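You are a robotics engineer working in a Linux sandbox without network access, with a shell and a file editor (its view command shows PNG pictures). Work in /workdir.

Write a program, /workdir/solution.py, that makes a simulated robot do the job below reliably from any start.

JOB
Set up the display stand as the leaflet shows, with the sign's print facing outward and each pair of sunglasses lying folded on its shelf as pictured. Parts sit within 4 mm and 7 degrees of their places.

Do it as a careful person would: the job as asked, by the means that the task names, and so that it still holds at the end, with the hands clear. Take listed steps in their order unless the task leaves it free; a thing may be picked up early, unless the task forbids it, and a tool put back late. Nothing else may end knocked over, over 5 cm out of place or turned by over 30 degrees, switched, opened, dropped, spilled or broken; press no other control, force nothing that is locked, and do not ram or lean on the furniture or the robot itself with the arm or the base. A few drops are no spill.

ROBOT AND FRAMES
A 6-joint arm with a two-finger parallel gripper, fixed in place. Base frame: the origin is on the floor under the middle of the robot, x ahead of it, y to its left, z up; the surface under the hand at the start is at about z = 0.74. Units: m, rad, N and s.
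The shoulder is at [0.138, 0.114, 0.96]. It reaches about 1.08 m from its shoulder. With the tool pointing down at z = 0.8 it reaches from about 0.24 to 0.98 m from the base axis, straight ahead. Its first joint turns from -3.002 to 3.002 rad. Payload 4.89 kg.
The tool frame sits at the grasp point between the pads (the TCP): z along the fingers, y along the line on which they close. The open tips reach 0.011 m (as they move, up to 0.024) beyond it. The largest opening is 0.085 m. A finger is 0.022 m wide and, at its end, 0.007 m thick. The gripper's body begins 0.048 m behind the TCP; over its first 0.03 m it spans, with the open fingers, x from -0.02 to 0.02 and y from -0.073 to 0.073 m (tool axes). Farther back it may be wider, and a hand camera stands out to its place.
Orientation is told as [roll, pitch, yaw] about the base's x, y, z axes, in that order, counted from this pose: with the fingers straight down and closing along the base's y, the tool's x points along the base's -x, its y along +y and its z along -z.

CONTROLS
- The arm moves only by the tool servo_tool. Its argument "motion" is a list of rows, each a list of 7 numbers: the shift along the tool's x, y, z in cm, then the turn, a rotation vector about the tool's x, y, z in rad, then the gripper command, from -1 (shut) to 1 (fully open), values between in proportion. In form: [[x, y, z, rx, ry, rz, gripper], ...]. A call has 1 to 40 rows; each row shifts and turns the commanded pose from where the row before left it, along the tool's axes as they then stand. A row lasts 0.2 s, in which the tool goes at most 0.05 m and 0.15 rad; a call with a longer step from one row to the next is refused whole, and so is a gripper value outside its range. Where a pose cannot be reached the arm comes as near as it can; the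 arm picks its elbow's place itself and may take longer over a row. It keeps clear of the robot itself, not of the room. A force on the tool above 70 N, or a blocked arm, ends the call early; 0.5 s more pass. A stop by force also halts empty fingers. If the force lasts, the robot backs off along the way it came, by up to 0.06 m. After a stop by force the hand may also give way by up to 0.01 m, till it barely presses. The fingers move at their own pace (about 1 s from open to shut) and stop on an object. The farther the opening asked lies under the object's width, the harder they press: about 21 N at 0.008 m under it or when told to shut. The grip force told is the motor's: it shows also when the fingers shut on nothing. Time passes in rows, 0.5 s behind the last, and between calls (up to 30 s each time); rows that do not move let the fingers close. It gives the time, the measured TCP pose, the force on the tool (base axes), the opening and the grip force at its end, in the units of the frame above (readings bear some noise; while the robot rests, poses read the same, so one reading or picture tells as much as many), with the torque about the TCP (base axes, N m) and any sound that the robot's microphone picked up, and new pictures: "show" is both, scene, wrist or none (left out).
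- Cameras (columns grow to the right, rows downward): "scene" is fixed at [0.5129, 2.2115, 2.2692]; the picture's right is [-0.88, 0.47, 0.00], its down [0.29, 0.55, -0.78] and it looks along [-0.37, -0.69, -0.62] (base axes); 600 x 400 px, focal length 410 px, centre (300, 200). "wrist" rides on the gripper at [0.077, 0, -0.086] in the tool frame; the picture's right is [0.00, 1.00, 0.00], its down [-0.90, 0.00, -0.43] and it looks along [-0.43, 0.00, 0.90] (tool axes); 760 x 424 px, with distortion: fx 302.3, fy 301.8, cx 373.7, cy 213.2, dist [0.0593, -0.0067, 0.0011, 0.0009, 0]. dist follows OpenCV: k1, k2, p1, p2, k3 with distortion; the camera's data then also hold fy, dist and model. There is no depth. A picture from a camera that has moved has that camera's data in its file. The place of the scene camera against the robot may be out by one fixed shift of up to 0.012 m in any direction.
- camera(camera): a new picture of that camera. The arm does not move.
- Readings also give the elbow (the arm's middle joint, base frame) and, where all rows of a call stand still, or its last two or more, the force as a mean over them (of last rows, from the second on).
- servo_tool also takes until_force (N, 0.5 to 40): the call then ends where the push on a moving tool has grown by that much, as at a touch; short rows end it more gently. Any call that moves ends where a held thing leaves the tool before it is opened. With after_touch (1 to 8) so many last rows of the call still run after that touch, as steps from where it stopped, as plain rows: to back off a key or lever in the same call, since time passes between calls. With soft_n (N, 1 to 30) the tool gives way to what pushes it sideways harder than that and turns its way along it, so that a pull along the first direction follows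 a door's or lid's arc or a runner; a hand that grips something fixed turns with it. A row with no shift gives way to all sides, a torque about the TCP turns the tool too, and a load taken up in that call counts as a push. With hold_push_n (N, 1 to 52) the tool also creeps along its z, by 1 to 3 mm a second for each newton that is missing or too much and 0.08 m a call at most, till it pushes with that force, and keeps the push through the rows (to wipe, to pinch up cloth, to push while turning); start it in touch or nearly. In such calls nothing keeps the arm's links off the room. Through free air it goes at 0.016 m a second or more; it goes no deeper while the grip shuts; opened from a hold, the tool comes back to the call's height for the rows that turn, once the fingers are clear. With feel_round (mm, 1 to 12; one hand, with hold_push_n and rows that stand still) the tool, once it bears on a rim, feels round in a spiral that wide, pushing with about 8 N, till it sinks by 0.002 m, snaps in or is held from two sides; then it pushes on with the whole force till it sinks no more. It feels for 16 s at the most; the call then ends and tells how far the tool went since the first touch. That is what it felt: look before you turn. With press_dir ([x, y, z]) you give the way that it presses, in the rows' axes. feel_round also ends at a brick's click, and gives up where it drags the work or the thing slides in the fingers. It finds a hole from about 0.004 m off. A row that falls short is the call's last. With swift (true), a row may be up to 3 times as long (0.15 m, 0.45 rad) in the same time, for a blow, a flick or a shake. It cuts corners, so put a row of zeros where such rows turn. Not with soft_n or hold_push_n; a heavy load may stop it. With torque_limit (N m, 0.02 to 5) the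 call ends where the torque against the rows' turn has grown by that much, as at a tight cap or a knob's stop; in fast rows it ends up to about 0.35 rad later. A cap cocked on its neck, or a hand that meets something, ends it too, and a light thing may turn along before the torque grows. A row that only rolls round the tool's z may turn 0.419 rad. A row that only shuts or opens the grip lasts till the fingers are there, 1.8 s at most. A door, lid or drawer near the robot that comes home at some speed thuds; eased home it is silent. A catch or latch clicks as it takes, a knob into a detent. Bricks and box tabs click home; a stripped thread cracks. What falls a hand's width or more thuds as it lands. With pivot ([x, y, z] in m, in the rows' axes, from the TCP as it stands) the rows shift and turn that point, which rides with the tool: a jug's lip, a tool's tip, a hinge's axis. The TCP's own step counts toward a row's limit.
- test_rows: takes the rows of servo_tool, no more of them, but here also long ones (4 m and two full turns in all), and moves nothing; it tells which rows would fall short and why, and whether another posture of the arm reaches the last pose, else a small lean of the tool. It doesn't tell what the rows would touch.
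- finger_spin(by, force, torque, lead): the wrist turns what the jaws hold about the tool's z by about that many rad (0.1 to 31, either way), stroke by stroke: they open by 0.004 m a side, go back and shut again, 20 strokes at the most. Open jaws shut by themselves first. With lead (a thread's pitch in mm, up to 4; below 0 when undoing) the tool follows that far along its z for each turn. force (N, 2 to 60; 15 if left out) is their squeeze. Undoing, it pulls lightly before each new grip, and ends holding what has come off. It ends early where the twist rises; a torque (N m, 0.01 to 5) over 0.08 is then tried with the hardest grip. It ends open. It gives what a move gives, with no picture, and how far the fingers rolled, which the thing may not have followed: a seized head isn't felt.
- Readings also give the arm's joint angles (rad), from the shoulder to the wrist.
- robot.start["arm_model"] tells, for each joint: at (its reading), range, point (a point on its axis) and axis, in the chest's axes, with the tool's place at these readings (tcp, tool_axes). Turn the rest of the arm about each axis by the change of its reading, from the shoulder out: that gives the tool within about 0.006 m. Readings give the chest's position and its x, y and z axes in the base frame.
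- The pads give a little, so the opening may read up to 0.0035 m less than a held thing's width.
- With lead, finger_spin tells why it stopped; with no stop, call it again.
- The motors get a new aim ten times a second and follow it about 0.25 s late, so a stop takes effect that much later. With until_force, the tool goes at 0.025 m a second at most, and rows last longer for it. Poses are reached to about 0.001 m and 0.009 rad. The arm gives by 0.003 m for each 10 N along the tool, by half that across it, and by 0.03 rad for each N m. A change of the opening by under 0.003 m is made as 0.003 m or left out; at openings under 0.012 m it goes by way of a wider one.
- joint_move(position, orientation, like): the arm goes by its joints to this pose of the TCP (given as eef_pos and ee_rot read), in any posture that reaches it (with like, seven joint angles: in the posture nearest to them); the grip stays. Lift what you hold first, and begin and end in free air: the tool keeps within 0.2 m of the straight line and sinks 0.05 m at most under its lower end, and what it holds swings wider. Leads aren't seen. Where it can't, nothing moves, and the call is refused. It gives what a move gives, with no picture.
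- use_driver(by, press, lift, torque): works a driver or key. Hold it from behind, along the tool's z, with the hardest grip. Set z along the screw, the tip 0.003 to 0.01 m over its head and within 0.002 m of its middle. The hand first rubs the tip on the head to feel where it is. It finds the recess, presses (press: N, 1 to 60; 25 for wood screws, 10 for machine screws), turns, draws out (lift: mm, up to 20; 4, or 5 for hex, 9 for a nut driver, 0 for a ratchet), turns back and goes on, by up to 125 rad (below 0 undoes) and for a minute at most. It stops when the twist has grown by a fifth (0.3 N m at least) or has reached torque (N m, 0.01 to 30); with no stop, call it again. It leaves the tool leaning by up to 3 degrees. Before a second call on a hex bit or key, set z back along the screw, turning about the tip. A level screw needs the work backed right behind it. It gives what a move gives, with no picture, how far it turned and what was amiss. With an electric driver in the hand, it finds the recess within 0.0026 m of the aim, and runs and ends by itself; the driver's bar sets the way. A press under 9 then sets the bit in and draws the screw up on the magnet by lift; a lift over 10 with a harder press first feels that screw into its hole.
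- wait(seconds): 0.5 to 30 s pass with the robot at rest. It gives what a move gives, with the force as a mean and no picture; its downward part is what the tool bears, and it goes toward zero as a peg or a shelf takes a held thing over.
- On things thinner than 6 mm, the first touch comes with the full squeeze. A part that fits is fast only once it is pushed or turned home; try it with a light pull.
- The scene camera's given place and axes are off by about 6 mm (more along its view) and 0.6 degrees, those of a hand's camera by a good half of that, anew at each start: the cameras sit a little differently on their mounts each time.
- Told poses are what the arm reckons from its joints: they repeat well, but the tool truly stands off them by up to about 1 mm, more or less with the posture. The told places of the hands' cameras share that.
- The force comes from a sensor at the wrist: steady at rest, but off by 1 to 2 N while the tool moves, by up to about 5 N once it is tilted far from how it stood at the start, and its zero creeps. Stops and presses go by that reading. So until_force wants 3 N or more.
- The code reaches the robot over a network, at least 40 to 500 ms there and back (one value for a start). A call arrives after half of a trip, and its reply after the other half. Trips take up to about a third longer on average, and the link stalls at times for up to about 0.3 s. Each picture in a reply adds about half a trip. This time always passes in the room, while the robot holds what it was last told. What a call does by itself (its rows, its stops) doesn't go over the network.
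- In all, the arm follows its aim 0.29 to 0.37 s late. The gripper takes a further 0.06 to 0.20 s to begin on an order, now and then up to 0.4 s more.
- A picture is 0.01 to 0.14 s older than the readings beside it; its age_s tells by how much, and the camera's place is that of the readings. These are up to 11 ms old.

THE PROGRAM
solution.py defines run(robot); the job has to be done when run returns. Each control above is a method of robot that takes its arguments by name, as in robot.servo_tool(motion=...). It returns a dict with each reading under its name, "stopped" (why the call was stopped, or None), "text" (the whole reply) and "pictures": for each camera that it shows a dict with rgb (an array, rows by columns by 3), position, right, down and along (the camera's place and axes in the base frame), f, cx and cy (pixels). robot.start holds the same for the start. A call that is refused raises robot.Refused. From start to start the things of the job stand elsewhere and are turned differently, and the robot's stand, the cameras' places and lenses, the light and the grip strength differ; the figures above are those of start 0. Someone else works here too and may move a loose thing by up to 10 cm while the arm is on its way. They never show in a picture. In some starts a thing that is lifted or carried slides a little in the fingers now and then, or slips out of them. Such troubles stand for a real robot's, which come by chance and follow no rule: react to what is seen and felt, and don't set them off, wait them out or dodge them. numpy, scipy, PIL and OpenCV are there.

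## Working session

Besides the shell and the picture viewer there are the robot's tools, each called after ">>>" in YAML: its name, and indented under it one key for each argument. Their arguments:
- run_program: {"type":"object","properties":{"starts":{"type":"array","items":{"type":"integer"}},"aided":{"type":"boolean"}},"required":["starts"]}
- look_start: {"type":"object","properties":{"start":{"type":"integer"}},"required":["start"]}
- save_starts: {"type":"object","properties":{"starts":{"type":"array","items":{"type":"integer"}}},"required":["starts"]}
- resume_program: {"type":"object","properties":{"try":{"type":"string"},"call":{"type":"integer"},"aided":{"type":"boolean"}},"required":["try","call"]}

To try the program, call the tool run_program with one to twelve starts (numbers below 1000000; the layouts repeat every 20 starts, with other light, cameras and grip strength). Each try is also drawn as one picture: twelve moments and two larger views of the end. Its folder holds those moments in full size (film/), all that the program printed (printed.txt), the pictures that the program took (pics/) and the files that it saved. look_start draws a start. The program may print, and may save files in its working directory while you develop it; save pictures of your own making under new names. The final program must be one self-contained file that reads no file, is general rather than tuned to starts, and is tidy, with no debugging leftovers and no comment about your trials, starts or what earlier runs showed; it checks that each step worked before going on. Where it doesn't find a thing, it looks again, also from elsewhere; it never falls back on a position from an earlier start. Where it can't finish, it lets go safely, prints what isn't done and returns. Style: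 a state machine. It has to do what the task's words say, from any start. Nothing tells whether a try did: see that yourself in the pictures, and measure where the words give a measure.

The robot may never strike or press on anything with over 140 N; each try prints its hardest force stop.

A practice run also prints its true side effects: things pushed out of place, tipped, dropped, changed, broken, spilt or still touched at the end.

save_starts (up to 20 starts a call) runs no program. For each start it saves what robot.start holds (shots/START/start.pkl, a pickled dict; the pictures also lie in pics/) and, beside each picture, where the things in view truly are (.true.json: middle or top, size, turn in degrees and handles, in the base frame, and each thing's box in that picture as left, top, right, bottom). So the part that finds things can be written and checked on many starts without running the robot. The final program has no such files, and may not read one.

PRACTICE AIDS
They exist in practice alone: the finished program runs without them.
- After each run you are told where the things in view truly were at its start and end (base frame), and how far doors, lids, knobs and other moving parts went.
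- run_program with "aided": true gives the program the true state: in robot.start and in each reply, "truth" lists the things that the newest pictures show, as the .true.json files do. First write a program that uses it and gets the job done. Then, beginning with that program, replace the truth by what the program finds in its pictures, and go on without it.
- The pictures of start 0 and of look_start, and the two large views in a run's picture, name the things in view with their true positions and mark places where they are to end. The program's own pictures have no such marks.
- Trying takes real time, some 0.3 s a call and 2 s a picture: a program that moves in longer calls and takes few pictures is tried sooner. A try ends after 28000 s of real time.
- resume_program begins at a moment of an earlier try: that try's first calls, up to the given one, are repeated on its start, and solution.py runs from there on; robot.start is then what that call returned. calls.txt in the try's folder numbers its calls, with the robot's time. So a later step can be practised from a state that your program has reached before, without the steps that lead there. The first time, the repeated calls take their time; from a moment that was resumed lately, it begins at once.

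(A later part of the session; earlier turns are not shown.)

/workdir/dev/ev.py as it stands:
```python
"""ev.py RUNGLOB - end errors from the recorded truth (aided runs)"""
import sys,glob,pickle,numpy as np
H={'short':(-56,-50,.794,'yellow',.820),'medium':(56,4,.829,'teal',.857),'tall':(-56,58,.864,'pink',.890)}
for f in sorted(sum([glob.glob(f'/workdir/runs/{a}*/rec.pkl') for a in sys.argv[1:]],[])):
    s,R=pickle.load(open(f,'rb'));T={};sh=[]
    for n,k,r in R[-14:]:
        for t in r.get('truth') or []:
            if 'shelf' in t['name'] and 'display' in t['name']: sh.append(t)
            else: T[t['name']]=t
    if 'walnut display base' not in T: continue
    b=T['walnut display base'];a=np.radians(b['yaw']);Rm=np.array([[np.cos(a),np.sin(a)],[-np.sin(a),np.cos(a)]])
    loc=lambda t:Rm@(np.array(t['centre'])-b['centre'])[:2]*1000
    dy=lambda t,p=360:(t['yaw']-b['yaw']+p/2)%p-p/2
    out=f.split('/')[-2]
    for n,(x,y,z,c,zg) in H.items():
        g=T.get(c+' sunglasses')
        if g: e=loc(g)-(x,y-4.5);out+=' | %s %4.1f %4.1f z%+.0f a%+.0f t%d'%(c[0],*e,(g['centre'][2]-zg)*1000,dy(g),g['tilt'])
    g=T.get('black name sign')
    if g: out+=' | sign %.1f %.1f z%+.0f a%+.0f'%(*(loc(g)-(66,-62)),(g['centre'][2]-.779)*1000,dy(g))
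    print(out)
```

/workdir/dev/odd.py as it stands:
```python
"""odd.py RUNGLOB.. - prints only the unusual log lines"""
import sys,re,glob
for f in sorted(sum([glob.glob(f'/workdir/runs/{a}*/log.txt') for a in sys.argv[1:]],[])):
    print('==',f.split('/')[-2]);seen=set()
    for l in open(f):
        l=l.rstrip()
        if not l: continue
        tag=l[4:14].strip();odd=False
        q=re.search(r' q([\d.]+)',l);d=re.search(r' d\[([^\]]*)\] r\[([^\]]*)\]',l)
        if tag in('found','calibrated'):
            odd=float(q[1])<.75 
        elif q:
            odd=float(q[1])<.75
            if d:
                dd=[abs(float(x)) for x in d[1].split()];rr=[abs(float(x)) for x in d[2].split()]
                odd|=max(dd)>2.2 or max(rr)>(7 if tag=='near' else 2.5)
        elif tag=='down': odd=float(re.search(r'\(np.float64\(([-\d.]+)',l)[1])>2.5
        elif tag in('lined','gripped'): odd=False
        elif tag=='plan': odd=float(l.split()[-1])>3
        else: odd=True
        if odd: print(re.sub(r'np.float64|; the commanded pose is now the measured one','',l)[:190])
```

>>> run_program:
  starts: [31,32,33,34,35,36,37,38]
  aided: true

```text
start 31: the program ran to its end; ended at 521 s after 230 calls; force stops 0; side effects: none; picture: runs/026_start31/film.png
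truly, at the start (base frame, m): walnut display base middle [0.524, -0.307, 0.754], turned 28.0 degrees; short brass post middle [0.768, 0.021, 0.77], turned -137.0 degrees; white display shelf middle [0.677, -0.064, 0.756], turned -137.0 degrees; yellow sunglasses middle [0.405, -0.577, 0.763], turned -138.0 degrees; medium brass post middle [0.825, -0.04, 0.787], turned -137.0 degrees; white display shelf middle [0.733, -0.125, 0.756], turned -137.0 degrees; teal sunglasses middle [0.351, -0.514, 0.765], turned -139.0 degrees; tall brass post middle [0.881, -0.1, 0.805], turned -137.0 degrees; white display shelf middle [0.79, -0.186, 0.756], turned -137.0 degrees; pink sunglasses middle [0.296, -0.451, 0.763], turned -138.0 degrees; black name sign middle [0.259, -0.595, 0.776], turned 131.0 degrees; post tray middle [0.755, -0.104, 0.751], turned -137.0 degrees
truly, at the end (base frame, m): walnut display base middle [0.524, -0.307, 0.754], turned 28.0 degrees; white display shelf middle [0.498, -0.378, 0.794], turned -152.0 degrees; yellow sunglasses middle [0.501, -0.382, 0.82], turned 28.0 degrees; white display shelf middle [0.571, -0.277, 0.829], turned -151.0 degrees; teal sunglasses middle [0.573, -0.28, 0.857], turned 29.0 degrees; tall brass post middle [0.447, -0.282, 0.808], turned -151.0 degrees; white display shelf middle [0.447, -0.283, 0.864], turned -151.0 degrees; pink sunglasses middle [0.449, -0.286, 0.89], turned 29.0 degrees; black name sign middle [0.612, -0.33, 0.779], turned 28.0 degrees; pink sunglasses inner arm middle [0.441, -0.279, 0.879], turned to -0.0 degrees (shut 0.0, open 86.0); teal sunglasses inner arm middle [0.561, -0.275, 0.844], turned to -0.0 degrees (shut 0.0, open 86.0); teal sunglasses outer arm middle [0.575, -0.268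, 0.84], turned to -0.0 degrees (shut 0.0, open 86.0); yellow sunglasses inner arm middle [0.493, -0.374, 0.809], turned to -0.0 degrees (shut 0.0, open 86.0); yellow sunglasses outer arm middle [0.499, -0.372, 0.805], turned to 0.7 degrees (shut 0.0, open 86.0); display leaflet middle [0.754, -0.498, 0.873], turned -130.0 degrees; post tray middle [0.755, -0.104, 0.751], turned -137.0 degrees
truly, parts that move: pink sunglasses outer arm turns from 0 (shut) to 86 (open) degrees: 0.7 at the start, 0.6 to 0.7 on the way, 0.6 at the end; teal sunglasses outer arm turns from 0 (shut) to 86 (open) degrees: -0 at the start, -0 to 0.3 on the way, -0 at the end; teal sunglasses inner arm turns from 0 (shut) to 86 (open) degrees: -0 at the start, -0 to 0.3 on the way, -0 at the end; yellow sunglasses inner arm turns from 0 (shut) to 86 (open) degrees: -0 at the start, -0 to 0.1 on the way, -0 at the end; pink sunglasses inner arm turns from 0 (shut) to 86 (open) degrees: -0 at the start, -0 to 0.1 on the way, -0 at the end; yellow sunglasses outer arm turns from 0 (shut) to 86 (open) degrees: 0.7 at the start, 0.3 to 1.1 on the way, 0.7 at the end; brown sample box right side turns from 90 (shut) to 0 (open) degrees: 0 at the start, 0 to 0 on the way, 0 at the end

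start 32: the program ran to its end; ended at 482 s after 230 calls; force stops 0; side effects: none; picture: runs/026_start32/film.png
truly, at the start (base frame, m): walnut display base middle [0.52, -0.24, 0.754], turned -31.0 degrees; short brass post middle [0.694, 0.091, 0.77], turned -135.0 degrees; white display shelf middle [0.605, 0.003, 0.756], turned -135.0 degrees; yellow sunglasses middle [0.344, -0.484, 0.763], turned -140.0 degrees; medium brass post middle [0.752, 0.032, 0.787], turned -135.0 degrees; white display shelf middle [0.664, -0.056, 0.756], turned -135.0 degrees; teal sunglasses middle [0.293, -0.42, 0.765], turned -141.0 degrees; tall brass post middle [0.811, -0.026, 0.805], turned -135.0 degrees; white display shelf middle [0.723, -0.115, 0.756], turned -135.0 degrees; pink sunglasses middle [0.239, -0.356, 0.763], turned -140.0 degrees; black name sign middle [0.198, -0.497, 0.776], turned 129.0 degrees; post tray middle [0.685, -0.035, 0.751], turned -135.0 degrees; display leaflet middle [0.652, -0.475, 0.873], turned -138.0 degrees
truly, at the end (base frame, m): walnut display base middle [0.52, -0.239, 0.754], turned -32.0 degrees; white display shelf middle [0.446, -0.252, 0.794], turned 149.0 degrees; yellow sunglasses middle [0.444, -0.258, 0.82], turned -32.0 degrees; white display shelf middle [0.57, -0.265, 0.829], turned 148.0 degrees; teal sunglasses middle [0.567, -0.27, 0.857], turned -32.0 degrees; white display shelf middle [0.502, -0.16, 0.864], turned 148.0 degrees; pink sunglasses middle [0.501, -0.166, 0.89], turned -32.0 degrees; black name sign middle [0.544, -0.327, 0.779], turned -32.0 degrees; pink sunglasses inner arm middle [0.503, -0.155, 0.879], turned to -0.0 degrees (shut 0.0, open 86.0); pink sunglasses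 outer arm middle [0.509, -0.159, 0.875], turned to 0.7 degrees (shut 0.0, open 86.0); teal sunglasses inner arm middle [0.566, -0.258, 0.844], turned to -0.0 degrees (shut 0.0, open 86.0); teal sunglasses outer arm middle [0.579, -0.267, 0.84], turned to -0.0 degrees (shut 0.0, open 86.0); yellow sunglasses inner arm middle [0.447, -0.248, 0.809], turned to -0.0 degrees (shut 0.0, open 86.0); yellow sunglasses outer arm middle [0.452, -0.252, 0.805], turned to 0.7 degrees (shut 0.0, open 86.0); display leaflet middle [0.652, -0.475, 0.873], turned -138.0 degrees; post tray middle [0.685, -0.035, 0.751], turned -135.0 degrees
truly, parts that move: yellow sunglasses outer arm turns from 0 (shut) to 86 (open) degrees: 0.7 at the start, -0 to 1.1 on the way, 0.7 at the end; teal sunglasses outer arm turns from 0 (shut) to 86 (open) degrees: -0 at the start, -0 to 0.3 on the way, -0 at the end; teal sunglasses inner arm turns from 0 (shut) to 86 (open) degrees: -0 at the start, -0 to -0 on the way, -0 at the end; pink sunglasses outer arm turns from 0 (shut) to 86 (open) degrees: 0.7 at the start, 0 to 1.1 on the way, 0.7 at the end; yellow sunglasses inner arm turns from 0 (shut) to 86 (open) degrees: -0 at the start, -0 to 0.1 on the way, -0 at the end; pink sunglasses inner arm turns from 0 (shut) to 86 (open) degrees: -0 at the start, -0 to 0.1 on the way, -0 at the end

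start 33: the program ran to its end; ended at 532 s after 231 calls; force stops 0; side effects: none; picture: runs/026_start33/film.png
truly, at the start (base frame, m): walnut display base middle [0.485, -0.348, 0.754], turned 138.0 degrees; short brass post middle [0.694, 0.021, 0.77], turned -135.0 degrees; white display shelf middle [0.605, -0.068, 0.756], turned -135.0 degrees; yellow sunglasses middle [0.347, -0.558, 0.763], turned -132.0 degrees; medium brass post middle [0.752, -0.038, 0.787], turned -135.0 degrees; white display shelf middle [0.634, -0.14, 0.756], turned 43.0 degrees; teal sunglasses middle [0.287, -0.502, 0.765], turned -133.0 degrees; tall brass post middle [0.811, -0.097, 0.805], turned -135.0 degrees; white display shelf middle [0.723, -0.185, 0.756], turned -135.0 degrees; black name sign middle [0.204, -0.591, 0.776], turned 137.0 degrees; post tray middle [0.685, -0.105, 0.751], turned -135.0 degrees
truly, at the end (base frame, m): walnut display base middle [0.485, -0.348, 0.754], turned 138.0 degrees; white display shelf middle [0.441, -0.314, 0.829], turned 138.0 degrees; yellow sunglasses middle [0.563, -0.344, 0.82], turned 139.0 degrees; white display shelf middle [0.489, -0.429, 0.864], turned -42.0 degrees; teal sunglasses middle [0.444, -0.311, 0.857], turned 139.0 degrees; tall brass post middle [0.489, -0.429, 0.808], turned -132.0 degrees; white display shelf middle [0.561, -0.348, 0.794], turned 138.0 degrees; pink sunglasses middle [0.492, -0.426, 0.89], turned 139.0 degrees; black name sign middle [0.477, -0.257, 0.779], turned 138.0 degrees; teal sunglasses inner arm middle [0.443, -0.323, 0.844], turned to -0.0 degrees (shut 0.0, open 86.0); pink sunglasses inner arm middle [0.488, -0.436, 0.879], turned to -0.0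 degrees (shut 0.0, open 86.0); pink sunglasses outer arm middle [0.484, -0.432, 0.875], turned to 0.7 degrees (shut 0.0, open 86.0); teal sunglasses outer arm middle [0.432, -0.313, 0.84], turned to -0.0 degrees (shut 0.0, open 86.0); yellow sunglasses inner arm middle [0.559, -0.354, 0.809], turned to -0.0 degrees (shut 0.0, open 86.0); display leaflet middle [0.65, -0.561, 0.873], turned -144.0 degrees; post tray middle [0.685, -0.105, 0.751], turned -135.0 degrees
truly, parts that move: teal sunglasses outer arm turns from 0 (shut) to 86 (open) degrees: -0 at the start, -0 to 5.2 on the way, -0 at the end; teal sunglasses inner arm turns from 0 (shut) to 86 (open) degrees: -0 at the start, -0 to 0.3 on the way, -0 at the end; yellow sunglasses outer arm turns from 0 (shut) to 86 (open) degrees: 0.7 at the start, 0.7 to 0.7 on the way, 0.7 at the end; pink sunglasses inner arm turns from 0 (shut) to 86 (open) degrees: -0 at the start, -0 to 0.1 on the way, -0 at the end; pink sunglasses outer arm turns from 0 (shut) to 86 (open) degrees: 0.7 at the start, 0.7 to 0.7 on the way, 0.7 at the end; yellow sunglasses inner arm turns from 0 (shut) to 86 (open) degrees: -0 at the start, -0 to 0.1 on the way, -0 at the end

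start 34: the program ran to its end; ended at 571 s after 244 calls; force stops 0; side effects: none; picture: runs/026_start34/film.png
truly, at the start (base frame, m): walnut display base middle [0.381, -0.319, 0.754], turned -129.0 degrees; short brass post middle [0.588, -0.002, 0.77], turned -135.0 degrees; white display shelf middle [0.5, -0.09, 0.756], turned -135.0 degrees; yellow sunglasses middle [0.221, -0.603, 0.763], turned -146.0 degrees; medium brass post middle [0.647, -0.06, 0.787], turned -135.0 degrees; white display shelf middle [0.559, -0.149, 0.756], turned -135.0 degrees; teal sunglasses middle [0.176, -0.534, 0.765], turned -147.0 degrees; tall brass post middle [0.706, -0.119, 0.805], turned -135.0 degrees; white display shelf middle [0.618, -0.207, 0.756], turned -135.0 degrees; pink sunglasses middle [0.13, -0.464, 0.763], turned -146.0 degrees; black name sign middle [0.074, -0.601, 0.776], turned 123.0 degrees; post tray middle [0.58, -0.128, 0.751], turned -135.0 degrees; display leaflet middle [0.599, -0.515, 0.873], turned -131.0 degrees
truly, at the end (base frame, m): walnut display base middle [0.381, -0.318, 0.754], turned -129.0 degrees; white display shelf middle [0.378, -0.243, 0.794], turned 50.0 degrees; yellow sunglasses middle [0.374, -0.24, 0.82], turned -130.0 degrees; white display shelf middle [0.348, -0.364, 0.829], turned 51.0 degrees; teal sunglasses middle [0.345, -0.36, 0.857], turned -129.0 degrees; tall brass post middle [0.461, -0.312, 0.808], turned -130.0 degrees; white display shelf middle [0.461, -0.312, 0.864], turned 50.0 degrees; pink sunglasses middle [0.458, -0.309, 0.89], turned -130.0 degrees; black name sign middle [0.291, -0.33, 0.779], turned -129.0 degrees; pink sunglasses outer arm middle [0.463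, -0.318, 0.875], turned to 0.7 degrees (shut 0.0, open 86.0); teal sunglasses inner arm middle [0.358, -0.361, 0.844], turned to -0.0 degrees (shut 0.0, open 86.0); teal sunglasses outer arm middle [0.348, -0.372, 0.84], turned to -0.0 degrees (shut 0.0, open 86.0); yellow sunglasses inner arm middle [0.384, -0.244, 0.809], turned to -0.0 degrees (shut 0.0, open 86.0); yellow sunglasses outer arm middle [0.38, -0.249, 0.805], turned to 0.7 degrees (shut 0.0, open 86.0); display leaflet middle [0.599, -0.515, 0.873], turned -131.0 degrees; post tray middle [0.58, -0.128, 0.751], turned -135.0 degrees
truly, parts that move: teal sunglasses outer arm turns from 0 (shut) to 86 (open) degrees: -0 at the start, -0 to 0.3 on the way, -0 at the end; teal sunglasses inner arm turns from 0 (shut) to 86 (open) degrees: -0 at the start, -0 to 0.3 on the way, -0 at the end; yellow sunglasses outer arm turns from 0 (shut) to 86 (open) degrees: 0.7 at the start, 0.3 to 1.1 on the way, 0.7 at the end; pink sunglasses outer arm turns from 0 (shut) to 86 (open) degrees: 0.7 at the start, 0.3 to 1.1 on the way, 0.7 at the end; pink sunglasses inner arm turns from 0 (shut) to 86 (open) degrees: -0 at the start, -0 to 0.1 on the way, -0 at the end; yellow sunglasses inner arm turns from 0 (shut) to 86 (open) degrees: -0 at the start, -0 to 0.1 on the way, -0 at the end

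start 35: the program ran to its end; ended at 527 s after 231 calls; force stops 0; side effects: none; picture: runs/026_start35/film.png
truly, at the start (base frame, m): walnut display base middle [0.383, -0.364, 0.754], turned -47.0 degrees; short brass post middle [0.615, -0.05, 0.77], turned -133.0 degrees; white display shelf middle [0.53, -0.141, 0.756], turned -133.0 degrees; yellow sunglasses middle [0.283, -0.611, 0.763], turned -133.0 degrees; medium brass post middle [0.676, -0.106, 0.787], turned -133.0 degrees; white display shelf middle [0.591, -0.198, 0.756], turned -133.0 degrees; teal sunglasses middle [0.224, -0.554, 0.765], turned -134.0 degrees; tall brass post middle [0.737, -0.163, 0.805], turned -133.0 degrees; white display shelf middle [0.652, -0.254, 0.756], turned -133.0 degrees; pink sunglasses middle [0.163, -0.497, 0.763], turned -133.0 degrees; black name sign middle [0.14, -0.642, 0.776], turned 136.0 degrees; teal sunglasses inner arm middle [0.236, -0.556, 0.752], turned to -0.0 degrees (shut 0.0, open 86.0); pink sunglasses inner arm middle [0.173, -0.501, 0.752], turned to -0.0 degrees (shut 0.0, open 86.0); sample tray middle [0.203, -0.576, 0.749], turned -134.0 degrees; yellow sunglasses outer arm middle [0.288, -0.62, 0.748], turned to 0.7 degrees (shut 0.0, open 86.0)
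truly, at the end (base frame, m): walnut display base middle [0.384, -0.364, 0.754], turned -47.0 degrees; white display shelf middle [0.309, -0.357, 0.794], turned 134.0 degrees; yellow sunglasses middle [0.305, -0.36, 0.82], turned -47.0 degrees; white display shelf middle [0.425, -0.402, 0.829], turned 133.0 degrees; teal sunglasses middle [0.421, -0.406, 0.857], turned -46.0 degrees; white display shelf middle [0.388, -0.284, 0.864], turned 133.0 degrees; pink sunglasses middle [0.384, -0.287, 0.89], turned -47.0 degrees; black name sign middle [0.384, -0.455, 0.779], turned -47.0 degrees; pink sunglasses inner arm middle [0.389, -0.278, 0.879], turned to -0.0 degrees (shut 0.0, open 86.0); pink sunglasses outer arm middle [0.393, -0.283, 0.875], turned to 0.7 degrees (shut 0.0, open 86.0); teal sunglasses inner arm middle [0.423, -0.394, 0.844], turned to -0.0 degrees (shut 0.0, open 86.0); teal sunglasses outer arm middle [0.433, -0.405, 0.84], turned to -0.0 degrees (shut 0.0, open 86.0); yellow sunglasses inner arm middle [0.31, -0.351, 0.809], turned to -0.0 degrees (shut 0.0, open 86.0); yellow sunglasses outer arm middle [0.314, -0.356, 0.805], turned to 0.7 degrees (shut 0.0, open 86.0); post tray middle [0.612, -0.176, 0.751], turned -133.0 degrees; display leaflet middle [0.6, -0.612, 0.873], turned -127.0 degrees
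truly, parts that move: teal sunglasses inner arm turns from 0 (shut) to 86 (open) degrees: -0 at the start, -0 to 0.4 on the way, -0 at the end; pink sunglasses inner arm turns from 0 (shut) to 86 (open) degrees: -0 at the start, -0 to 0.1 on the way, -0 at the end; yellow sunglasses outer arm turns from 0 (shut) to 86 (open) degrees: 0.7 at the start, 0.1 to 1.1 on the way, 0.7 at the end; teal sunglasses outer arm turns from 0 (shut) to 86 (open) degrees: -0 at the start, -0 to 0.4 on the way, -0 at the end; pink sunglasses outer arm turns from 0 (shut) to 86 (open) degrees: 0.7 at the start, 0.2 to 1.1 on the way, 0.7 at the end; yellow sunglasses inner arm turns from 0 (shut) to 86 (open) degrees: -0 at the start, -0 to 0.1 on the way, -0 at the end

start 36: the program ran to its end; ended at 550 s after 230 calls; force stops 0; side effects: none; picture: runs/026_start36/film.png
truly, at the start (base frame, m): walnut display base middle [0.479, -0.316, 0.754], turned 94.0 degrees; short brass post middle [0.694, 0.02, 0.77], turned -135.0 degrees; white display shelf middle [0.605, -0.068, 0.756], turned -135.0 degrees; yellow sunglasses middle [0.354, -0.553, 0.763], turned -135.0 degrees; medium brass post middle [0.752, -0.038, 0.787], turned -135.0 degrees; white display shelf middle [0.664, -0.127, 0.756], turned -135.0 degrees; teal sunglasses middle [0.296, -0.494, 0.765], turned -135.0 degrees; tall brass post middle [0.811, -0.097, 0.805], turned -135.0 degrees; white display shelf middle [0.728, -0.174, 0.756], turned 38.0 degrees; pink sunglasses middle [0.237, -0.435, 0.763], turned -135.0 degrees; black name sign middle [0.21, -0.581, 0.776], turned 135.0 degrees; post tray middle [0.685, -0.106, 0.751], turned -135.0 degrees; display leaflet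 middle [0.617, -0.581, 0.873], turned -138.0 degrees
truly, at the end (base frame, m): walnut display base middle [0.48, -0.315, 0.754], turned 94.0 degrees; white display shelf middle [0.472, -0.259, 0.829], turned 94.0 degrees; yellow sunglasses middle [0.539, -0.368, 0.82], turned 94.0 degrees; white display shelf middle [0.425, -0.374, 0.864], turned 94.0 degrees; teal sunglasses middle [0.477, -0.259, 0.857], turned 94.0 degrees; tall brass post middle [0.425, -0.374, 0.808], turned -176.0 degrees; white display shelf middle [0.533, -0.367, 0.794], turned -86.0 degrees; pink sunglasses middle [0.43, -0.373, 0.89], turned 94.0 degrees; black name sign middle [0.538, -0.244, 0.779], turned 94.0 degrees; teal sunglasses inner arm middle [0.467, -0.267, 0.844], turned to -0.0 degrees (shut 0.0, open 86.0); pink sunglasses inner arm middle [0.42, -0.377, 0.879], turned to -0.0 degrees (shut 0.0, open 86.0); pink sunglasses outer arm middle [0.42, -0.371, 0.875], turned to 0.7 degrees (shut 0.0, open 86.0); yellow sunglasses inner arm middle [0.529, -0.372, 0.809], turned to -0.0 degrees (shut 0.0, open 86.0); post tray middle [0.685, -0.105, 0.751], turned -135.0 degrees; display leaflet middle [0.617, -0.581, 0.873], turned -138.0 degrees
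truly, parts that move: teal sunglasses outer arm turns from 0 (shut) to 86 (open) degrees: -0 at the start, -0 to 0.3 on the way, -0 at the end; pink sunglasses outer arm turns from 0 (shut) to 86 (open) degrees: 0.7 at the start, 0.7 to 0.7 on the way, 0.7 at the end; yellow sunglasses outer arm turns from 0 (shut) to 86 (open) degrees: 0.7 at the start, 0.7 to 0.7 on the way, 0.7 at the end; teal sunglasses inner arm turns from 0 (shut) to 86 (open) degrees: -0 at the start, -0 to 0.3 on the way, -0 at the end; pink sunglasses inner arm turns from 0 (shut) to 86 (open) degrees: -0 at the start, -0 to 0.1 on the way, -0 at the end; yellow sunglasses inner arm turns from 0 (shut) to 86 (open) degrees: -0 at the start, -0 to 0.1 on the way, -0 at the end

start 37: the program ran to its end; ended at 483 s after 229 calls; force stops 0; side effects: none; picture: runs/026_start37/film.png
truly, at the start (base frame, m): walnut display base middle [0.454, -0.312, 0.754], turned 51.0 degrees; short brass post middle [0.637, 0.028, 0.77], turned -137.0 degrees; white display shelf middle [0.546, -0.057, 0.756], turned -137.0 degrees; yellow sunglasses middle [0.277, -0.554, 0.763], turned -138.0 degrees; medium brass post middle [0.694, -0.032, 0.787], turned -137.0 degrees; white display shelf middle [0.603, -0.118, 0.756], turned -137.0 degrees; teal sunglasses middle [0.223, -0.492, 0.765], turned -139.0 degrees; tall brass post middle [0.751, -0.093, 0.805], turned -137.0 degrees; white display shelf middle [0.659, -0.178, 0.756], turned -137.0 degrees; pink sunglasses middle [0.167, -0.43, 0.763], turned -138.0 degrees; black name sign middle [0.131, -0.573, 0.776], turned 131.0 degrees; pink sunglasses inner arm middle [0.176, -0.435, 0.752], turned to -0.0 degrees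 (shut 0.0, open 86.0); teal sunglasses outer arm middle [0.223, -0.505, 0.748], turned to -0.0 degrees (shut 0.0, open 86.0); pink sunglasses outer arm middle [0.171, -0.439, 0.748], turned to 0.7 degrees (shut 0.0, open 86.0); sample tray middle [0.2, -0.512, 0.749], turned -139.0 degrees; yellow sunglasses outer arm middle [0.281, -0.564, 0.748], turned to 0.7 degrees (shut 0.0, open 86.0)
truly, at the end (base frame, m): walnut display base middle [0.454, -0.312, 0.754], turned 51.0 degrees; white display shelf middle [0.457, -0.387, 0.794], turned 50.0 degrees; yellow sunglasses middle [0.461, -0.389, 0.82], turned 50.0 degrees; white display shelf middle [0.486, -0.266, 0.829], turned 52.0 degrees; teal sunglasses middle [0.49, -0.269, 0.857], turned 51.0 degrees; white display shelf middle [0.373, -0.318, 0.864], turned -129.0 degrees; pink sunglasses middle [0.377, -0.321, 0.89], turned 51.0 degrees; black name sign middle [0.543, -0.3, 0.779], turned 51.0 degrees; teal sunglasses inner arm middle [0.477, -0.269, 0.844], turned to -0.0 degrees (shut 0.0, open 86.0); pink sunglasses inner arm middle [0.367, -0.317, 0.879], turned to -0.0 degrees (shut 0.0, open 86.0); teal sunglasses outer arm middle [0.487, -0.257, 0.84], turned to -0.0 degrees (shut 0.0, open 86.0); yellow sunglasses inner arm middle [0.451, -0.385, 0.809], turned to -0.0 degrees (shut 0.0, open 86.0); yellow sunglasses outer arm middle [0.455, -0.38, 0.805], turned to 0.7 degrees (shut 0.0, open 86.0); display leaflet middle [0.608, -0.512, 0.873], turned -133.0 degrees; post tray middle [0.624, -0.097, 0.751], turned -137.0 degrees
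truly, parts that move: pink sunglasses inner arm turns from 0 (shut) to 86 (open) degrees: -0 at the start, -0 to 0.1 on the way, -0 at the end; teal sunglasses outer arm turns from 0 (shut) to 86 (open) degrees: -0 at the start, -0 to 0.3 on the way, -0 at the end; pink sunglasses outer arm turns from 0 (shut) to 86 (open) degrees: 0.7 at the start, 0.7 to 0.7 on the way, 0.7 at the end; yellow sunglasses outer arm turns from 0 (shut) to 86 (open) degrees: 0.7 at the start, 0.3 to 1.1 on the way, 0.7 at the end; teal sunglasses inner arm turns from 0 (shut) to 86 (open) degrees: -0 at the start, -0 to 0.3 on the way, -0 at the end; yellow sunglasses inner arm turns from 0 (shut) to 86 (open) degrees: -0 at the start, -0 to 0.1 on the way, -0 at the end

start 38: the program ran to its end; ended at 555 s after 229 calls; force stops 0; side effects: none; picture: runs/026_start38/film.png
truly, at the start (base frame, m): walnut display base middle [0.468, -0.357, 0.754], turned -135.0 degrees; white display shelf middle [0.574, -0.085, 0.756], turned -141.0 degrees; yellow sunglasses middle [0.299, -0.619, 0.763], turned -144.0 degrees; medium brass post middle [0.724, -0.07, 0.787], turned -141.0 degrees; white display shelf middle [0.64, -0.135, 0.756], turned -132.0 degrees; teal sunglasses middle [0.251, -0.553, 0.765], turned -144.0 degrees; tall brass post middle [0.776, -0.134, 0.805], turned -141.0 degrees; white display shelf middle [0.679, -0.213, 0.756], turned -141.0 degrees; pink sunglasses middle [0.202, -0.485, 0.763], turned -144.0 degrees; black name sign middle [0.152, -0.624, 0.776], turned 126.0 degrees; teal sunglasses inner arm middle [0.263, -0.556, 0.752], turned to -0.0 degrees (shut 0.0, open 86.0); pink sunglasses inner arm middle [0.211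, -0.491, 0.752], turned to -0.0 degrees (shut 0.0, open 86.0); teal sunglasses outer arm middle [0.25, -0.565, 0.748], turned to -0.0 degrees (shut 0.0, open 86.0); sample tray middle [0.227, -0.57, 0.749], turned -144.0 degrees; yellow sunglasses outer arm middle [0.302, -0.629, 0.748], turned to 0.7 degrees (shut 0.0, open 86.0); display leaflet middle [0.707, -0.499, 0.873], turned -143.0 degrees
truly, at the end (base frame, m): walnut display base middle [0.468, -0.357, 0.754], turned -135.0 degrees; white display shelf middle [0.472, -0.282, 0.794], turned 45.0 degrees; yellow sunglasses middle [0.469, -0.278, 0.82], turned -135.0 degrees; white display shelf middle [0.548, -0.358, 0.864], turned 45.0 degrees; teal sunglasses middle [0.428, -0.396, 0.857], turned -135.0 degrees; tall brass post middle [0.548, -0.358, 0.808], turned -135.0 degrees; white display shelf middle [0.431, -0.399, 0.829], turned 45.0 degrees; pink sunglasses middle [0.545, -0.355, 0.89], turned -135.0 degrees; black name sign middle [0.378, -0.36, 0.779], turned -135.0 degrees; pink sunglasses outer arm middle [0.549, -0.364, 0.875], turned to 0.7 degrees (shut 0.0, open 86.0); teal sunglasses inner arm middle [0.44, -0.398, 0.844], turned to -0.0 degrees (shut 0.0, open 86.0); teal sunglasses outer arm middle [0.429, -0.408, 0.84], turned to -0.0 degrees (shut 0.0, open 86.0); yellow sunglasses inner arm middle [0.478, -0.283, 0.809], turned to -0.0 degrees (shut 0.0, open 86.0); yellow sunglasses outer arm middle [0.473, -0.287, 0.805], turned to 0.7 degrees (shut 0.0, open 86.0); display leaflet middle [0.707, -0.499, 0.873], turned -143.0 degrees; post tray middle [0.65, -0.13, 0.751], turned -141.0 degrees
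truly, parts that move: teal sunglasses inner arm turns from 0 (shut) to 86 (open) degrees: -0 at the start, -0 to 0.3 on the way, -0 at the end; pink sunglasses inner arm turns from 0 (shut) to 86 (open) degrees: -0 at the start, -0 to 0.1 on the way, -0 at the end; teal sunglasses outer arm turns from 0 (shut) to 86 (open) degrees: -0 at the start, -0 to 0.3 on the way, -0 at the end; yellow sunglasses outer arm turns from 0 (shut) to 86 (open) degrees: 0.7 at the start, 0.6 to 1.1 on the way, 0.7 at the end; pink sunglasses outer arm turns from 0 (shut) to 86 (open) degrees: 0.7 at the start, 0.2 to 1.1 on the way, 0.7 at the end; yellow sunglasses inner arm turns from 0 (shut) to 86 (open) degrees: -0 at the start, -0 to 0.1 on the way, -0 at the end
```

```bash
cd /workdir; python3 dev/ev.py 026; python3 dev/odd.py 026 | cut -c1-200 | head -100
```

```text
026_start31 | y  0.5 -0.9 z+0 a+0 t1 | t -0.1  1.3 z+0 a+1 t0 | p -0.4  0.3 z+0 a+1 t1 | sign 0.9 0.4 z+0 a+0
026_start32 | y  1.6 -1.9 z+0 a+0 t1 | t  0.3 -0.9 z+0 a+0 t0 | p  1.2 -1.7 z+0 a+0 t1 | sign 1.0 0.1 z+0 a+0
026_start33 | y  0.7 -0.7 z+0 a+1 t1 | t -0.8  0.4 z+0 a+1 t0 | p -1.4 -0.2 z+0 a+1 t1 | sign 0.8 -0.3 z+0 a+0
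026_start34 | y -0.2 -0.0 z+0 a-1 t1 | t -0.7 -1.0 z+0 a+0 t0 | p  0.5  0.7 z+0 a-1 t1 | sign -0.0 -0.4 z+0 a+0
026_start35 | y -0.8 -0.5 z+0 a+0 t1 | t -0.0 -1.1 z+0 a+1 t0 | p -0.3 -1.0 z+0 a+0 t1 | sign 0.6 -0.1 z+0 a+0
026_start36 | y -1.0 -0.7 z+0 a+0 t1 | t  0.1 -0.4 z+0 a+0 t0 | p  1.6  0.4 z+0 a+0 t1 | sign 0.8 -0.8 z+0 a+0
026_start37 | y  0.6  0.6 z+0 a-1 t1 | t  0.1 -0.4 z+0 a+0 t0 | p  0.5  0.7 z+0 a+0 t1 | sign -0.7 0.4 z+0 a+0
026_start38 | y -0.6 -0.7 z+0 a+0 t1 | t -0.1 -0.2 z+0 a+0 t0 | p  0.1 -0.5 z+0 a+0 t1 | sign -0.2 0.5 z+0 a+0
== 026_start31
  3 base?      base     q1.00 s0.85 d[ 3.1 -5.7 -7.3] r[0.3 0.3 0.7] E[ 2.6  1.  -7.3] 1 t0
 27 leaflet    leaflet  q0.91 s0.47 d[-4.1 -3.6  1.4] r[ 0.  0. -1.] E[  -0.8  -94.9 -131.6] 0 t0
 27 found      sample tr q0.73 s1.00 at [ 0.3277 -0.5336  0.7401] yaw -139.2 E[-0.  -0.5 -8.9] -0 t0
115 near       sh-short  q1.00 s0.74 d[ 0.5 -0.4 -2.7] r[ 2.9  2.6 -0. ] E[-0.7 -0.2 -2.6] 0 t0
133 near       sh-medium q1.00 s0.74 d[ 0.6 -0.6 -2.6] r[2.7 2.2 0.1] E[ 0.1 -0.7 -2.7] 0 t0
== 026_start32
  3 base?      base     q1.00 s0.96 d[-2.1 -0.2 -2.4] r[-0.  -0.1  0.7] E[ 2.1  2.5 -2.4] -0 t0
 27 leaflet    leaflet  q0.87 s0.44 d[-4.5 -1.7  1.9] r[0. 0. 0.] E[  -1.5  -93.4 -131.1] 0 t0
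 27 found      sample tr q0.69 s0.96 at [ 0.2697 -0.4423  0.7396] yaw -140.8 E[ 1.5  3.  -9.4] 0 t0
 27 found      post tray q0.69 s0.91 at [ 0.6834 -0.034   0.7398] yaw -134.8 E[  0.4  -1.8 -11.2] 0 t0
 27 found      short pos q0.62 s0.50 at [0.6945 0.0925 0.77  ] yaw -133.8 merit 0.62 slant 0
 95 near       sign     q0.87 s0.60 d[ 1.8 -1.   2.4] r[ 0.   0.  -0.8] E[-1.6  0.2  1. ] 0 t0
103   wide     sign     q1.00 s0.67 d[0.6 0.3 1.7] r[-0.1 -3.9 -0.3] E[ 0.3  0.5 -0.2] 0 t0
108 down       sign     ((5.6), [1.5, -0.3, 0.6], True)
109 down       sign     ((5.5), [1.1, -0.7, 0.2], True)
179 held       yellow su q0.98 s0.70 d[ 0.5  1.3 -0.3] r[-6.8  0.9 -0.5] E[0.3 1.9 2.7] 0 t3
197 held       teal sung q0.96 s0.77 d[-0.3  1.5 -0.4] r[-2.6 -0.4 -1.1] E[0.4 1.  2. ] 0 t1
215 held       pink sung q0.93 s0.70 d[ 0.1  0.6 -0.4] r[-2.6  0.5  0.1] E[0.7 1.2 2.4] 0 t2
== 026_start33
  3 base?      base     q0.99 s0.98 d[ -1.9  -6.1 -10. ] r[ 0.3  0.1 -1.8] E[  3.4  -2.  -10. ] 0 t0
 27 leaflet    leaflet  q0.86 s0.48 d[-0.9 -4.6  1.5] r[ 0.   0.  -0.4] E[   0.5  -94.  -131.5] -0 t0
 27 found      post tray q0.73 s0.85 at [ 0.683  -0.1067  0.7399] yaw -134.7
 51 near       medium po q1.00 s0.58 d[-0.6 -0.2 -0.1] r[0.  0.  7.1] E[-0.2  0.5 -0.7] 0 t0
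 72 near       tall post q0.50 s0.65 d[ 0.2 -0.8 -0.1] r[ 0.  0. 32.] E[ 0.2 -1.3  0.1] 0 t0
142 held       sh-medium q0.74 s0.71 d[ 0.1 -0.1  0.2] r[ 0.  -0.2  0. ] E[ 0.3  0.2 -0.6] -0 t0
142   wide     sh-medium q0.74 s0.71 d[ 0.1 -0.1  0.2] r[ 0.  -0.3  0. ] E[ 0.3  0.2 -0.6] -0 t0
196 held       teal sung q0.72 s0.62 d[ 0.8 -1.5 -0.9] r[1.2 0.3 0. ] E[1.  0.2 0.5] 0 t0
198 held       teal sung q0.80 s0.64 d[ 0.4 -2.1  0.3] r[4.1 0.  1.2] E[ 1.  -0.1 -0. ] 0 t3
== 026_start34
  3 base?      base     q1.00 s1.00 d[0.1 4.8 4.4] r[-0.3  0.3 -1.5] E[ 5.1 -2.4  4.3] -1 t0
 27 found      teal sung q0.69 s1.00 at [ 0.1759 -0.5339  0.7645] yaw -146.4 E[ 0.  -0.1 -0.5] 1 t0 merit 0.59 slant 0
 27 found      sample tr q0.73 s0.99 at [ 0.1504 -0.5499  0.7405] yaw -147.0 E[ 0.4 -0.4 -8.5] -0 t0
 27 found      post tray q0.65 s0.98 at [ 0.5795 -0.1278  0.7404] yaw -134.9 E[  0.3  -0.5 -10.6] 0 t0
 27 found      medium po q0.69 s0.58 at [ 0.6474 -0.0608  0.7871] yaw -134.9 E[0.3 0.9 0.1] 0 t0 merit 0.69 slant 0
 27 found      short pos q0.67 s0.50 at [ 0.5898 -0.0014  0.763 ] yaw -39.1 merit 0.50 slant 5
 32 near       short pos q0.82 s0.50 d[-2.9  1.1  5.9] r[ 2.1 -2.5 -2. ] E[ 0.2  0.2 -1.2] -0 t0
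 63 stand      base     q0.74 s0.63 d[ 0.1 -0.1 -0. ] r[0. 0. 0.] E[ 0.  -0.1 -0.5] -0 t0
 69 placed     medium po q0.97 s0.73 d[ 0.3 -0.  -2.3] r[0.2 0.1 1.1] E[-0.2  1.1 -2.6] 1 t0
152 near       sh-tall p q0.47 s1.00 d[-0.5  0.3  0.6] r[ 2.   3.  -0.1] E[-15.7 -81.3   4.5] -0 t0
193 held       yellow su q0.93 s0.70 d[-0.1  0.4 -1.1] r[-6.  -0.2 -0.1] E[-0.5  0.1  0.2] -0 t3
193 stand      base     q0.74 s0.13 d[-0.   0.2 -0.5] r[0.  0.  0.4] E[ 0.7 -0.2 -0.2] -0 t0
216 stand      base     q0.72 s0.33 d[ 0.2 -0.1 -0. ] r[0. 0. 0.] E[0.6 0.4 0.3] -0 t0
== 026_start35
  3 base?      base     q1.00 s1.00 d[-5.   0.5  4.1] r[ 0.1 -0.2  1.2] E[-0.5  1.5  4.1] 0 t0
 27 leaflet    leaflet  q0.88 s0.57 d[-6.5 -1.   1.5] r[0.  0.  1.6]
 27 found      short pos q0.65 s0.50 at [ 0.6168 -0.0485  0.7674] yaw -134.9 merit 0.65 slant 0
 30 near       short pos q0.95 s0.50 d[-1.6 -2.7  0. ] r[0.  0.  2.3] E[ 0.7  0.9 -2.6] 0 t0
 32 near       short pos q0.92 s0.64 d[-0.1  1.9  2.5] r[ 0.   0.  -0.2] E[-0.6 -0.4 -0.1] 0 t0
 82 held       tall post q1.00 s0.58 d[1.  0.1 2.7] r[ 0.1 -0.5  0. ] E[0.1 1.1 2.8] -0 t1
 84 touch      tall post q1.00 s0.58 d[-1.  -0.   2.8] r[-0.   0.2  0.1] E[-0.1  0.4 -0.1] -0 t1
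103   wide     sign     q0.97 s0.67 d[0.5 0.1 1.4] r[-0.  -4.1  0.3] E[-0.2 -1.1 -1.8] -0 t0
108 down       sign     ((6.2), [0.1, -1.0, -0.3], True)
109 down       sign     ((5.8), [-0.1, -0.4, -0.1], True)
125 held       sh-short  q0.97 s0.58 d[-0.2  0.2  3.4] r[ 0.1 -1.1  0. ] E[-0.   0.   1.4] 0 t1
141 held       sh-medium q0.96 s0.71 d[0.1 0.1 2.5] r[ 0.1 -0.3 -0. ] E[-0.1  0.5 -0.8] 0 t0
== 026_start36
  3 base?      base     q0.97 s0.98 d[-1.4  1.2 -3.4] r[-0.3  0.2 -2.2] E[-2.2  2.1 -3.4] -0 t0
 27 leaflet    leaflet  q0.86 s0.47 d[-2.8 -0.5  1.6] r[0.  0.  0.3] E[  -0.8  -94.1 -131.4] 0 t0
 27 found      teal sung q0.63 s1.00 at [ 0.2962 -0.4947  0.7647] yaw -133.5 E[ 0.3  0.6 -0.3] 1 t0 merit 0.53 slant 0
 27 found      sample tr q0.67 s1.00 at [ 0.2726 -0.5155  0.7399] yaw -135.1
 27 found      post tray q0.68 s0.89 at [ 0.6838 -0.1051  0.7403] yaw -135.2
 27 found      short pos q0.68 s0.55 at [0.6936 0.0204 0.7717] yaw -135.2 merit 0.68 slant 0
104 held       sign     q0.97 s0.67 d[0.5 0.3 2.3] r[-0.  -1.4  0.1] E[-0.6  0.   0.9] -0 t1
161 stand      base     q0.72 s0.18 d[-1.4 -1.   0.1] r[0.  0.  0.5] E[0.3 1.9 0.8] 0 t0
166 stand      base     q0.71 s0.23 d[ 2.   0.8 -0. ] r[ 0.   0.  -0.4] E[ 0.9 -0.1  0.8] -0 t0
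179 held       yellow su q0.98 s0.75 d[ 0.3 -0.8  0.2] r[ 5.2 -2.2 -1. ] E[0.9 0.2 0.5] -1 t3
195 held       teal sung q0.71 s0.59 d[ 0.2 -0.4 -0.4] r[ 0.4 -0.3 -0.9] E[ 0.7 -0.5  2.2] -0 t0
197 held       teal sung q0.72 s0.61 d[ 0.4 -0.5 -0.2] r[ 0.5  0.  -0.6] E[ 1.2 -0.5  1.9] -1 t1
197   wide     teal sung q0.74 s0.61 d[ 0.2 -0.6  0.1] r[ 0.7 -0.4 -0.6] E[ 1.  -0.5  1.6] -1 t1
213 held       pink sung q0.93 s0.70 d[ 0.4  0.  -0.5] r[ 2.6 -1.2 -0.2] E[ 0.9 -0.1  2.1] -0 t1
== 026_start37
  3 base?      base     q1.00 s1.00 d[-6.2  0.9  4.9] r[ 0.5 -0.1 -0.9] E[2.7 1.5 4.9] 0 t0
 27 found      post tray q0.72 s0.95 at [ 0.6239 -0.0971  0.7405] yaw -136.9 E[  0.1   0.  -10.5] 0 t0
160 stand      base     q0.69 s0.17 d[-0.2 -0.2 -0. ] r[ 0.   0.  -0.1] E[-0.6  0.7 -0.1] -0 t0
== 026_start38
 27 leaflet    leaflet  q0.87 s0.58 d[-4.2  1.6  1.3] r[0.  0.  0.5] E[  -0.2  -93.8 -131.7] -0 t0
 27 found      post tray q0.73 s0.93 at [ 0.6473 -0.1294  0.7394] yaw -140.8 E[  1.7  -2.2 -11.6] 0 t0
 72 near       tall post q0.97 s0.65 d[-1.6  0.3 -0.1] r[  0.    0.  -14.3] E[ 0.2  0.2 -0.6] 0 t0
 90 placed     tall post q0.95 s0.77 d[-0.1  0.3  0.2] r[-0.3 -0.1 -2.6] E[ 0.1 -0.5  0. ] -2 t0
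```

```bash
cd /workdir && grep -n "sign" runs/026_start32/log.txt | cut -c1-170; grep -n "sign" runs/026_start35/log.txt | cut -c1-170; grep "sh-" runs/026_start31/log.txt | cut -c1-170
```

```text
10: 27 found      sign     q0.84 s0.57 at [ 0.1989 -0.4982  0.7757] yaw 129.1 E[-1.5  0.1 -0.3] 0 t0 merit 0.66 slant 0
55: 90 plan       sign     None 0.5
56: 93 near       sign     q1.00 s0.53 d[-1.8  0.9 -1. ] r[0.  0.  0.9] E[ 0.3  0.9 -1.3] 1 t0 
57: 95 near       sign     q0.87 s0.60 d[ 1.8 -1.   2.4] r[ 0.   0.  -0.8] E[-1.6  0.2  1. ] 0 t0 
58: 97 between    sign     q0.90 s0.60 d[ 0.  -0.1  0. ] r[ 0.  0. -0.] E[-1.6  0.2  1.1] 0 t0 
59: 98 gripped    sign     (0.0699, 43.0, [0.7, -0.4, 0.9])
60:101 held       sign     q1.00 s0.65 d[-0.1  0.5  0.2] r[0.2 0.1 0.3] E[-1.5  0.5  0.8] -0 t0 
61:103 held       sign     q0.79 s0.65 d[ 0.   0.3 -0.4] r[ 0.  -0.8 -0.2] E[0.2 1.1 1.8] 0 t0 
62:103   wide     sign     q1.00 s0.67 d[0.6 0.3 1.7] r[-0.1 -3.9 -0.3] E[ 0.3  0.5 -0.2] 0 t0 
64:105 touch      sign     q0.92 s0.65 d[ 0.7  0.1 -0.8] r[ 0.2 -0.2  0.2] E[ 0.4 -0.2  0.5] -0 t0 
66:108 down       sign     (np.float64(5.6), [1.5, -0.3, 0.6], True)
67:109 down       sign     (np.float64(5.5), [1.1, -0.7, 0.2], True)
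69:112 placed     sign     q0.87 s0.63 d[ 0.2 -0.4  0.4] r[-0.4  0.1  0.3] E[0.3 0.9 1.3] 1 t0 
10: 27 found      sign     q0.87 s0.57 at [ 0.1386 -0.643   0.7749] yaw 138.0 E[ 0.3  1.7 -1.1] 2 t0 merit 0.67 slant 0
55: 90 plan       sign     None 0.5
56: 93 near       sign     q1.00 s0.53 d[-0.3  1.  -1. ] r[ 0.   0.  -1.3] E[ 1.3  1.1 -2.1] 1 t0 
57: 95 near       sign     q0.91 s0.57 d[ 1.1 -0.3  1.4] r[ 0.   0.  -0.3] E[ 0.3  0.6 -0.7] 0 t0 
58: 97 between    sign     q0.93 s0.57 d[ 0.2 -0.1  0.4] r[ 0.   0.  -0.1] E[ 0.   0.5 -0.3] 0 t0 
59: 98 gripped    sign     (0.07, 28.3, [-0.1, -0.4, 0.2])
60:101 held       sign     q0.97 s0.65 d[-0.1  0.1 -0.2] r[ 0.  -0.4  0.4] E[ 0.6 -0.   0.3] 0 t0 
61:103 held       sign     q0.79 s0.65 d[-0.   0.1 -0.6] r[ 0.  -1.1  0.3] E[-0.2 -0.4  0.2] -0 t0 
62:103   wide     sign     q0.97 s0.67 d[0.5 0.1 1.4] r[-0.  -4.1  0.3] E[-0.2 -1.1 -1.8] -0 t0 
64:105 touch      sign     q0.90 s0.67 d[ 0.8 -0.  -1.1] r[ 0.1 -0.5  0.1] E[-0.2 -0.9 -0.6] -0 t0 
66:108 down       sign     (np.float64(6.2), [0.1, -1.0, -0.3], True)
67:109 down       sign     (np.float64(5.8), [-0.1, -0.4, -0.1], True)
69:112 placed     sign     q0.94 s0.60 d[ 0.  -0.6  0.2] r[-0.2  0.2 -0.1] E[-0.7 -0.3 -0. ] -0 t0 
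 27 found      sh-short  q0.91 s1.00 at [ 0.676 -0.064  0.756] yaw 43.1 E[-0.7  0.6  0. ] 0 t0 merit 0.87 slant 0
 27 found      sh-medium q0.92 s1.00 at [ 0.7329 -0.1247  0.7558] yaw 43.0 E[ 0.1  0.3 -0.2] 0 t0 merit 0.86 slant 0
 27 found      sh-tall p q0.86 s1.00 at [ 0.7903 -0.1857  0.7555] yaw 42.8 E[ 0.4 -0.  -0.5] -0 t0 merit 0.78 slant 0
112 plan       sh-short  None 0.5
115 near       sh-short  q1.00 s0.74 d[ 0.5 -0.4 -2.7] r[ 2.9  2.6 -0. ] E[-0.7 -0.2 -2.6] 0 t0 
117 near       sh-short  q0.94 s1.00 d[-0.6  0.5  1.2] r[-2.9 -2.6  0. ] E[-0.8  0.7 -1.5] 0 t0 
119 between    sh-short  q0.96 s1.00 d[-0.   0.   0.1] r[-0. -0.  0.] E[-0.8  0.7 -1.4] 0 t0 
120 gripped    sh-short  (0.048, 30.8, [-0.1, -0.1, 0.7])
123 held       sh-short  q0.88 s0.72 d[-0.1  0.2  1.2] r[-0.3 -1.  -0.2] E[ 0.1  0.2 -2.5] 1 t0 
125 held       sh-short  q1.00 s0.71 d[0.2 0.4 0. ] r[-0.1 -0.2  0.1] E[ 0.1  0.1 -1. ] 0 t1 
127 down       sh-short  (np.float64(0.1), [0.4, 0.2, 1.8], True)
130 placed     sh-short  q1.00 s1.00 d[-0.6 -0.8 -0.5] r[-0.   0.3 -0.2] E[-0.1  0.5 -1.2] 0 t0 
130 plan       sh-medium None 0.5
133 near       sh-medium q1.00 s0.74 d[ 0.6 -0.6 -2.6] r[2.7 2.2 0.1] E[ 0.1 -0.7 -2.7] 0 t0 
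135 near       sh-medium q0.93 s1.00 d[-0.9  0.8  1.4] r[-2.7 -2.2 -0. ] E[ 0.   0.7 -1.3] 0 t0 
137 between    sh-medium q0.96 s1.00 d[-0. -0.  0.] r[ 0.  0. -0.] E[ 0.   0.7 -1.3] 0 t0 
138 gripped    sh-medium (0.048, 31.1, [-0.2, 0.5, 0.0])
141 held       sh-medium q1.00 s0.71 d[0.1 0.3 0.4] r[ 0.  -0.3  0.1] E[-0.2  1.1 -1.6] -0 t0 
143 held       sh-medium q0.88 s0.71 d[0.2 0.4 0.1] r[-0.1 -0.2  0. ] E[-0.6  0.3 -1.3] -0 t0 
145 down       sh-medium (np.float64(-0.0), [-0.6, 0.1, 0.6], True)
148 placed     sh-medium q1.00 s1.00 d[-0.5 -0.4 -0.3] r[ 0.4 -0.1  0.2] E[-0.1  0.4 -1.4] -0 t0 
148 plan       sh-tall p None 0.5
151 near       sh-tall p q1.00 s0.76 d[-0.5 -0.2 -2.1] r[2.6 2.2 0.2] E[-0.1  0.1 -2.6] 0 t0 
153 near       sh-tall p q0.89 s1.00 d[-0.6  0.8  1.3] r[-2.6 -2.2  0.1] E[ 0.   1.2 -1.3] 0 t0 
155 between    sh-tall p q0.93 s1.00 d[ 0.  -0.1 -0. ] r[ 0. -0. -0.] E[-0.   1.1 -1.4] 0 t0 
156 gripped    sh-tall p (0.048, 31.0, [-0.5, 0.1, 0.9])
159 held       sh-tall p q1.00 s0.71 d[0.1 0.3 0.3] r[-0.1 -0.4 -0.1] E[-0.7  0.7 -1.6] 0 t0 
161 held       sh-tall p q0.94 s0.71 d[0.1 0.2 0.1] r[-0.1 -0.3  0. ] E[ 0.6  0.5 -1.2] -1 t1 
163 down       sh-tall p (np.float64(-0.2), [-0.6, 0.7, 1.0], True)
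166 placed     sh-tall p q1.00 s1.00 d[-0.2 -0.1 -0.6] r[-0.   0.2  0.3] E[-0.1 -0.1 -1.4] -0 t0 
229 final      sh-short  q0.90 s0.54 d[-0.8 -1.3 -0.5] r[-0.   0.3 -0.1] E[ 0.2 -0.2 -1.6] 1 t0 
229 final      sh-medium q0.91 s0.52 d[-0.1 -1.  -0.2] r[ 0.4 -0.1 -0.4] E[ 0.6 -0.1 -1.7] -1 t0 
229 final      sh-tall p q0.96 s0.48 d[-0.2 -0.3 -0.5] r[-0.   0.2  0.2] E[ 0.   0.5 -2. ] -0 t0 
```

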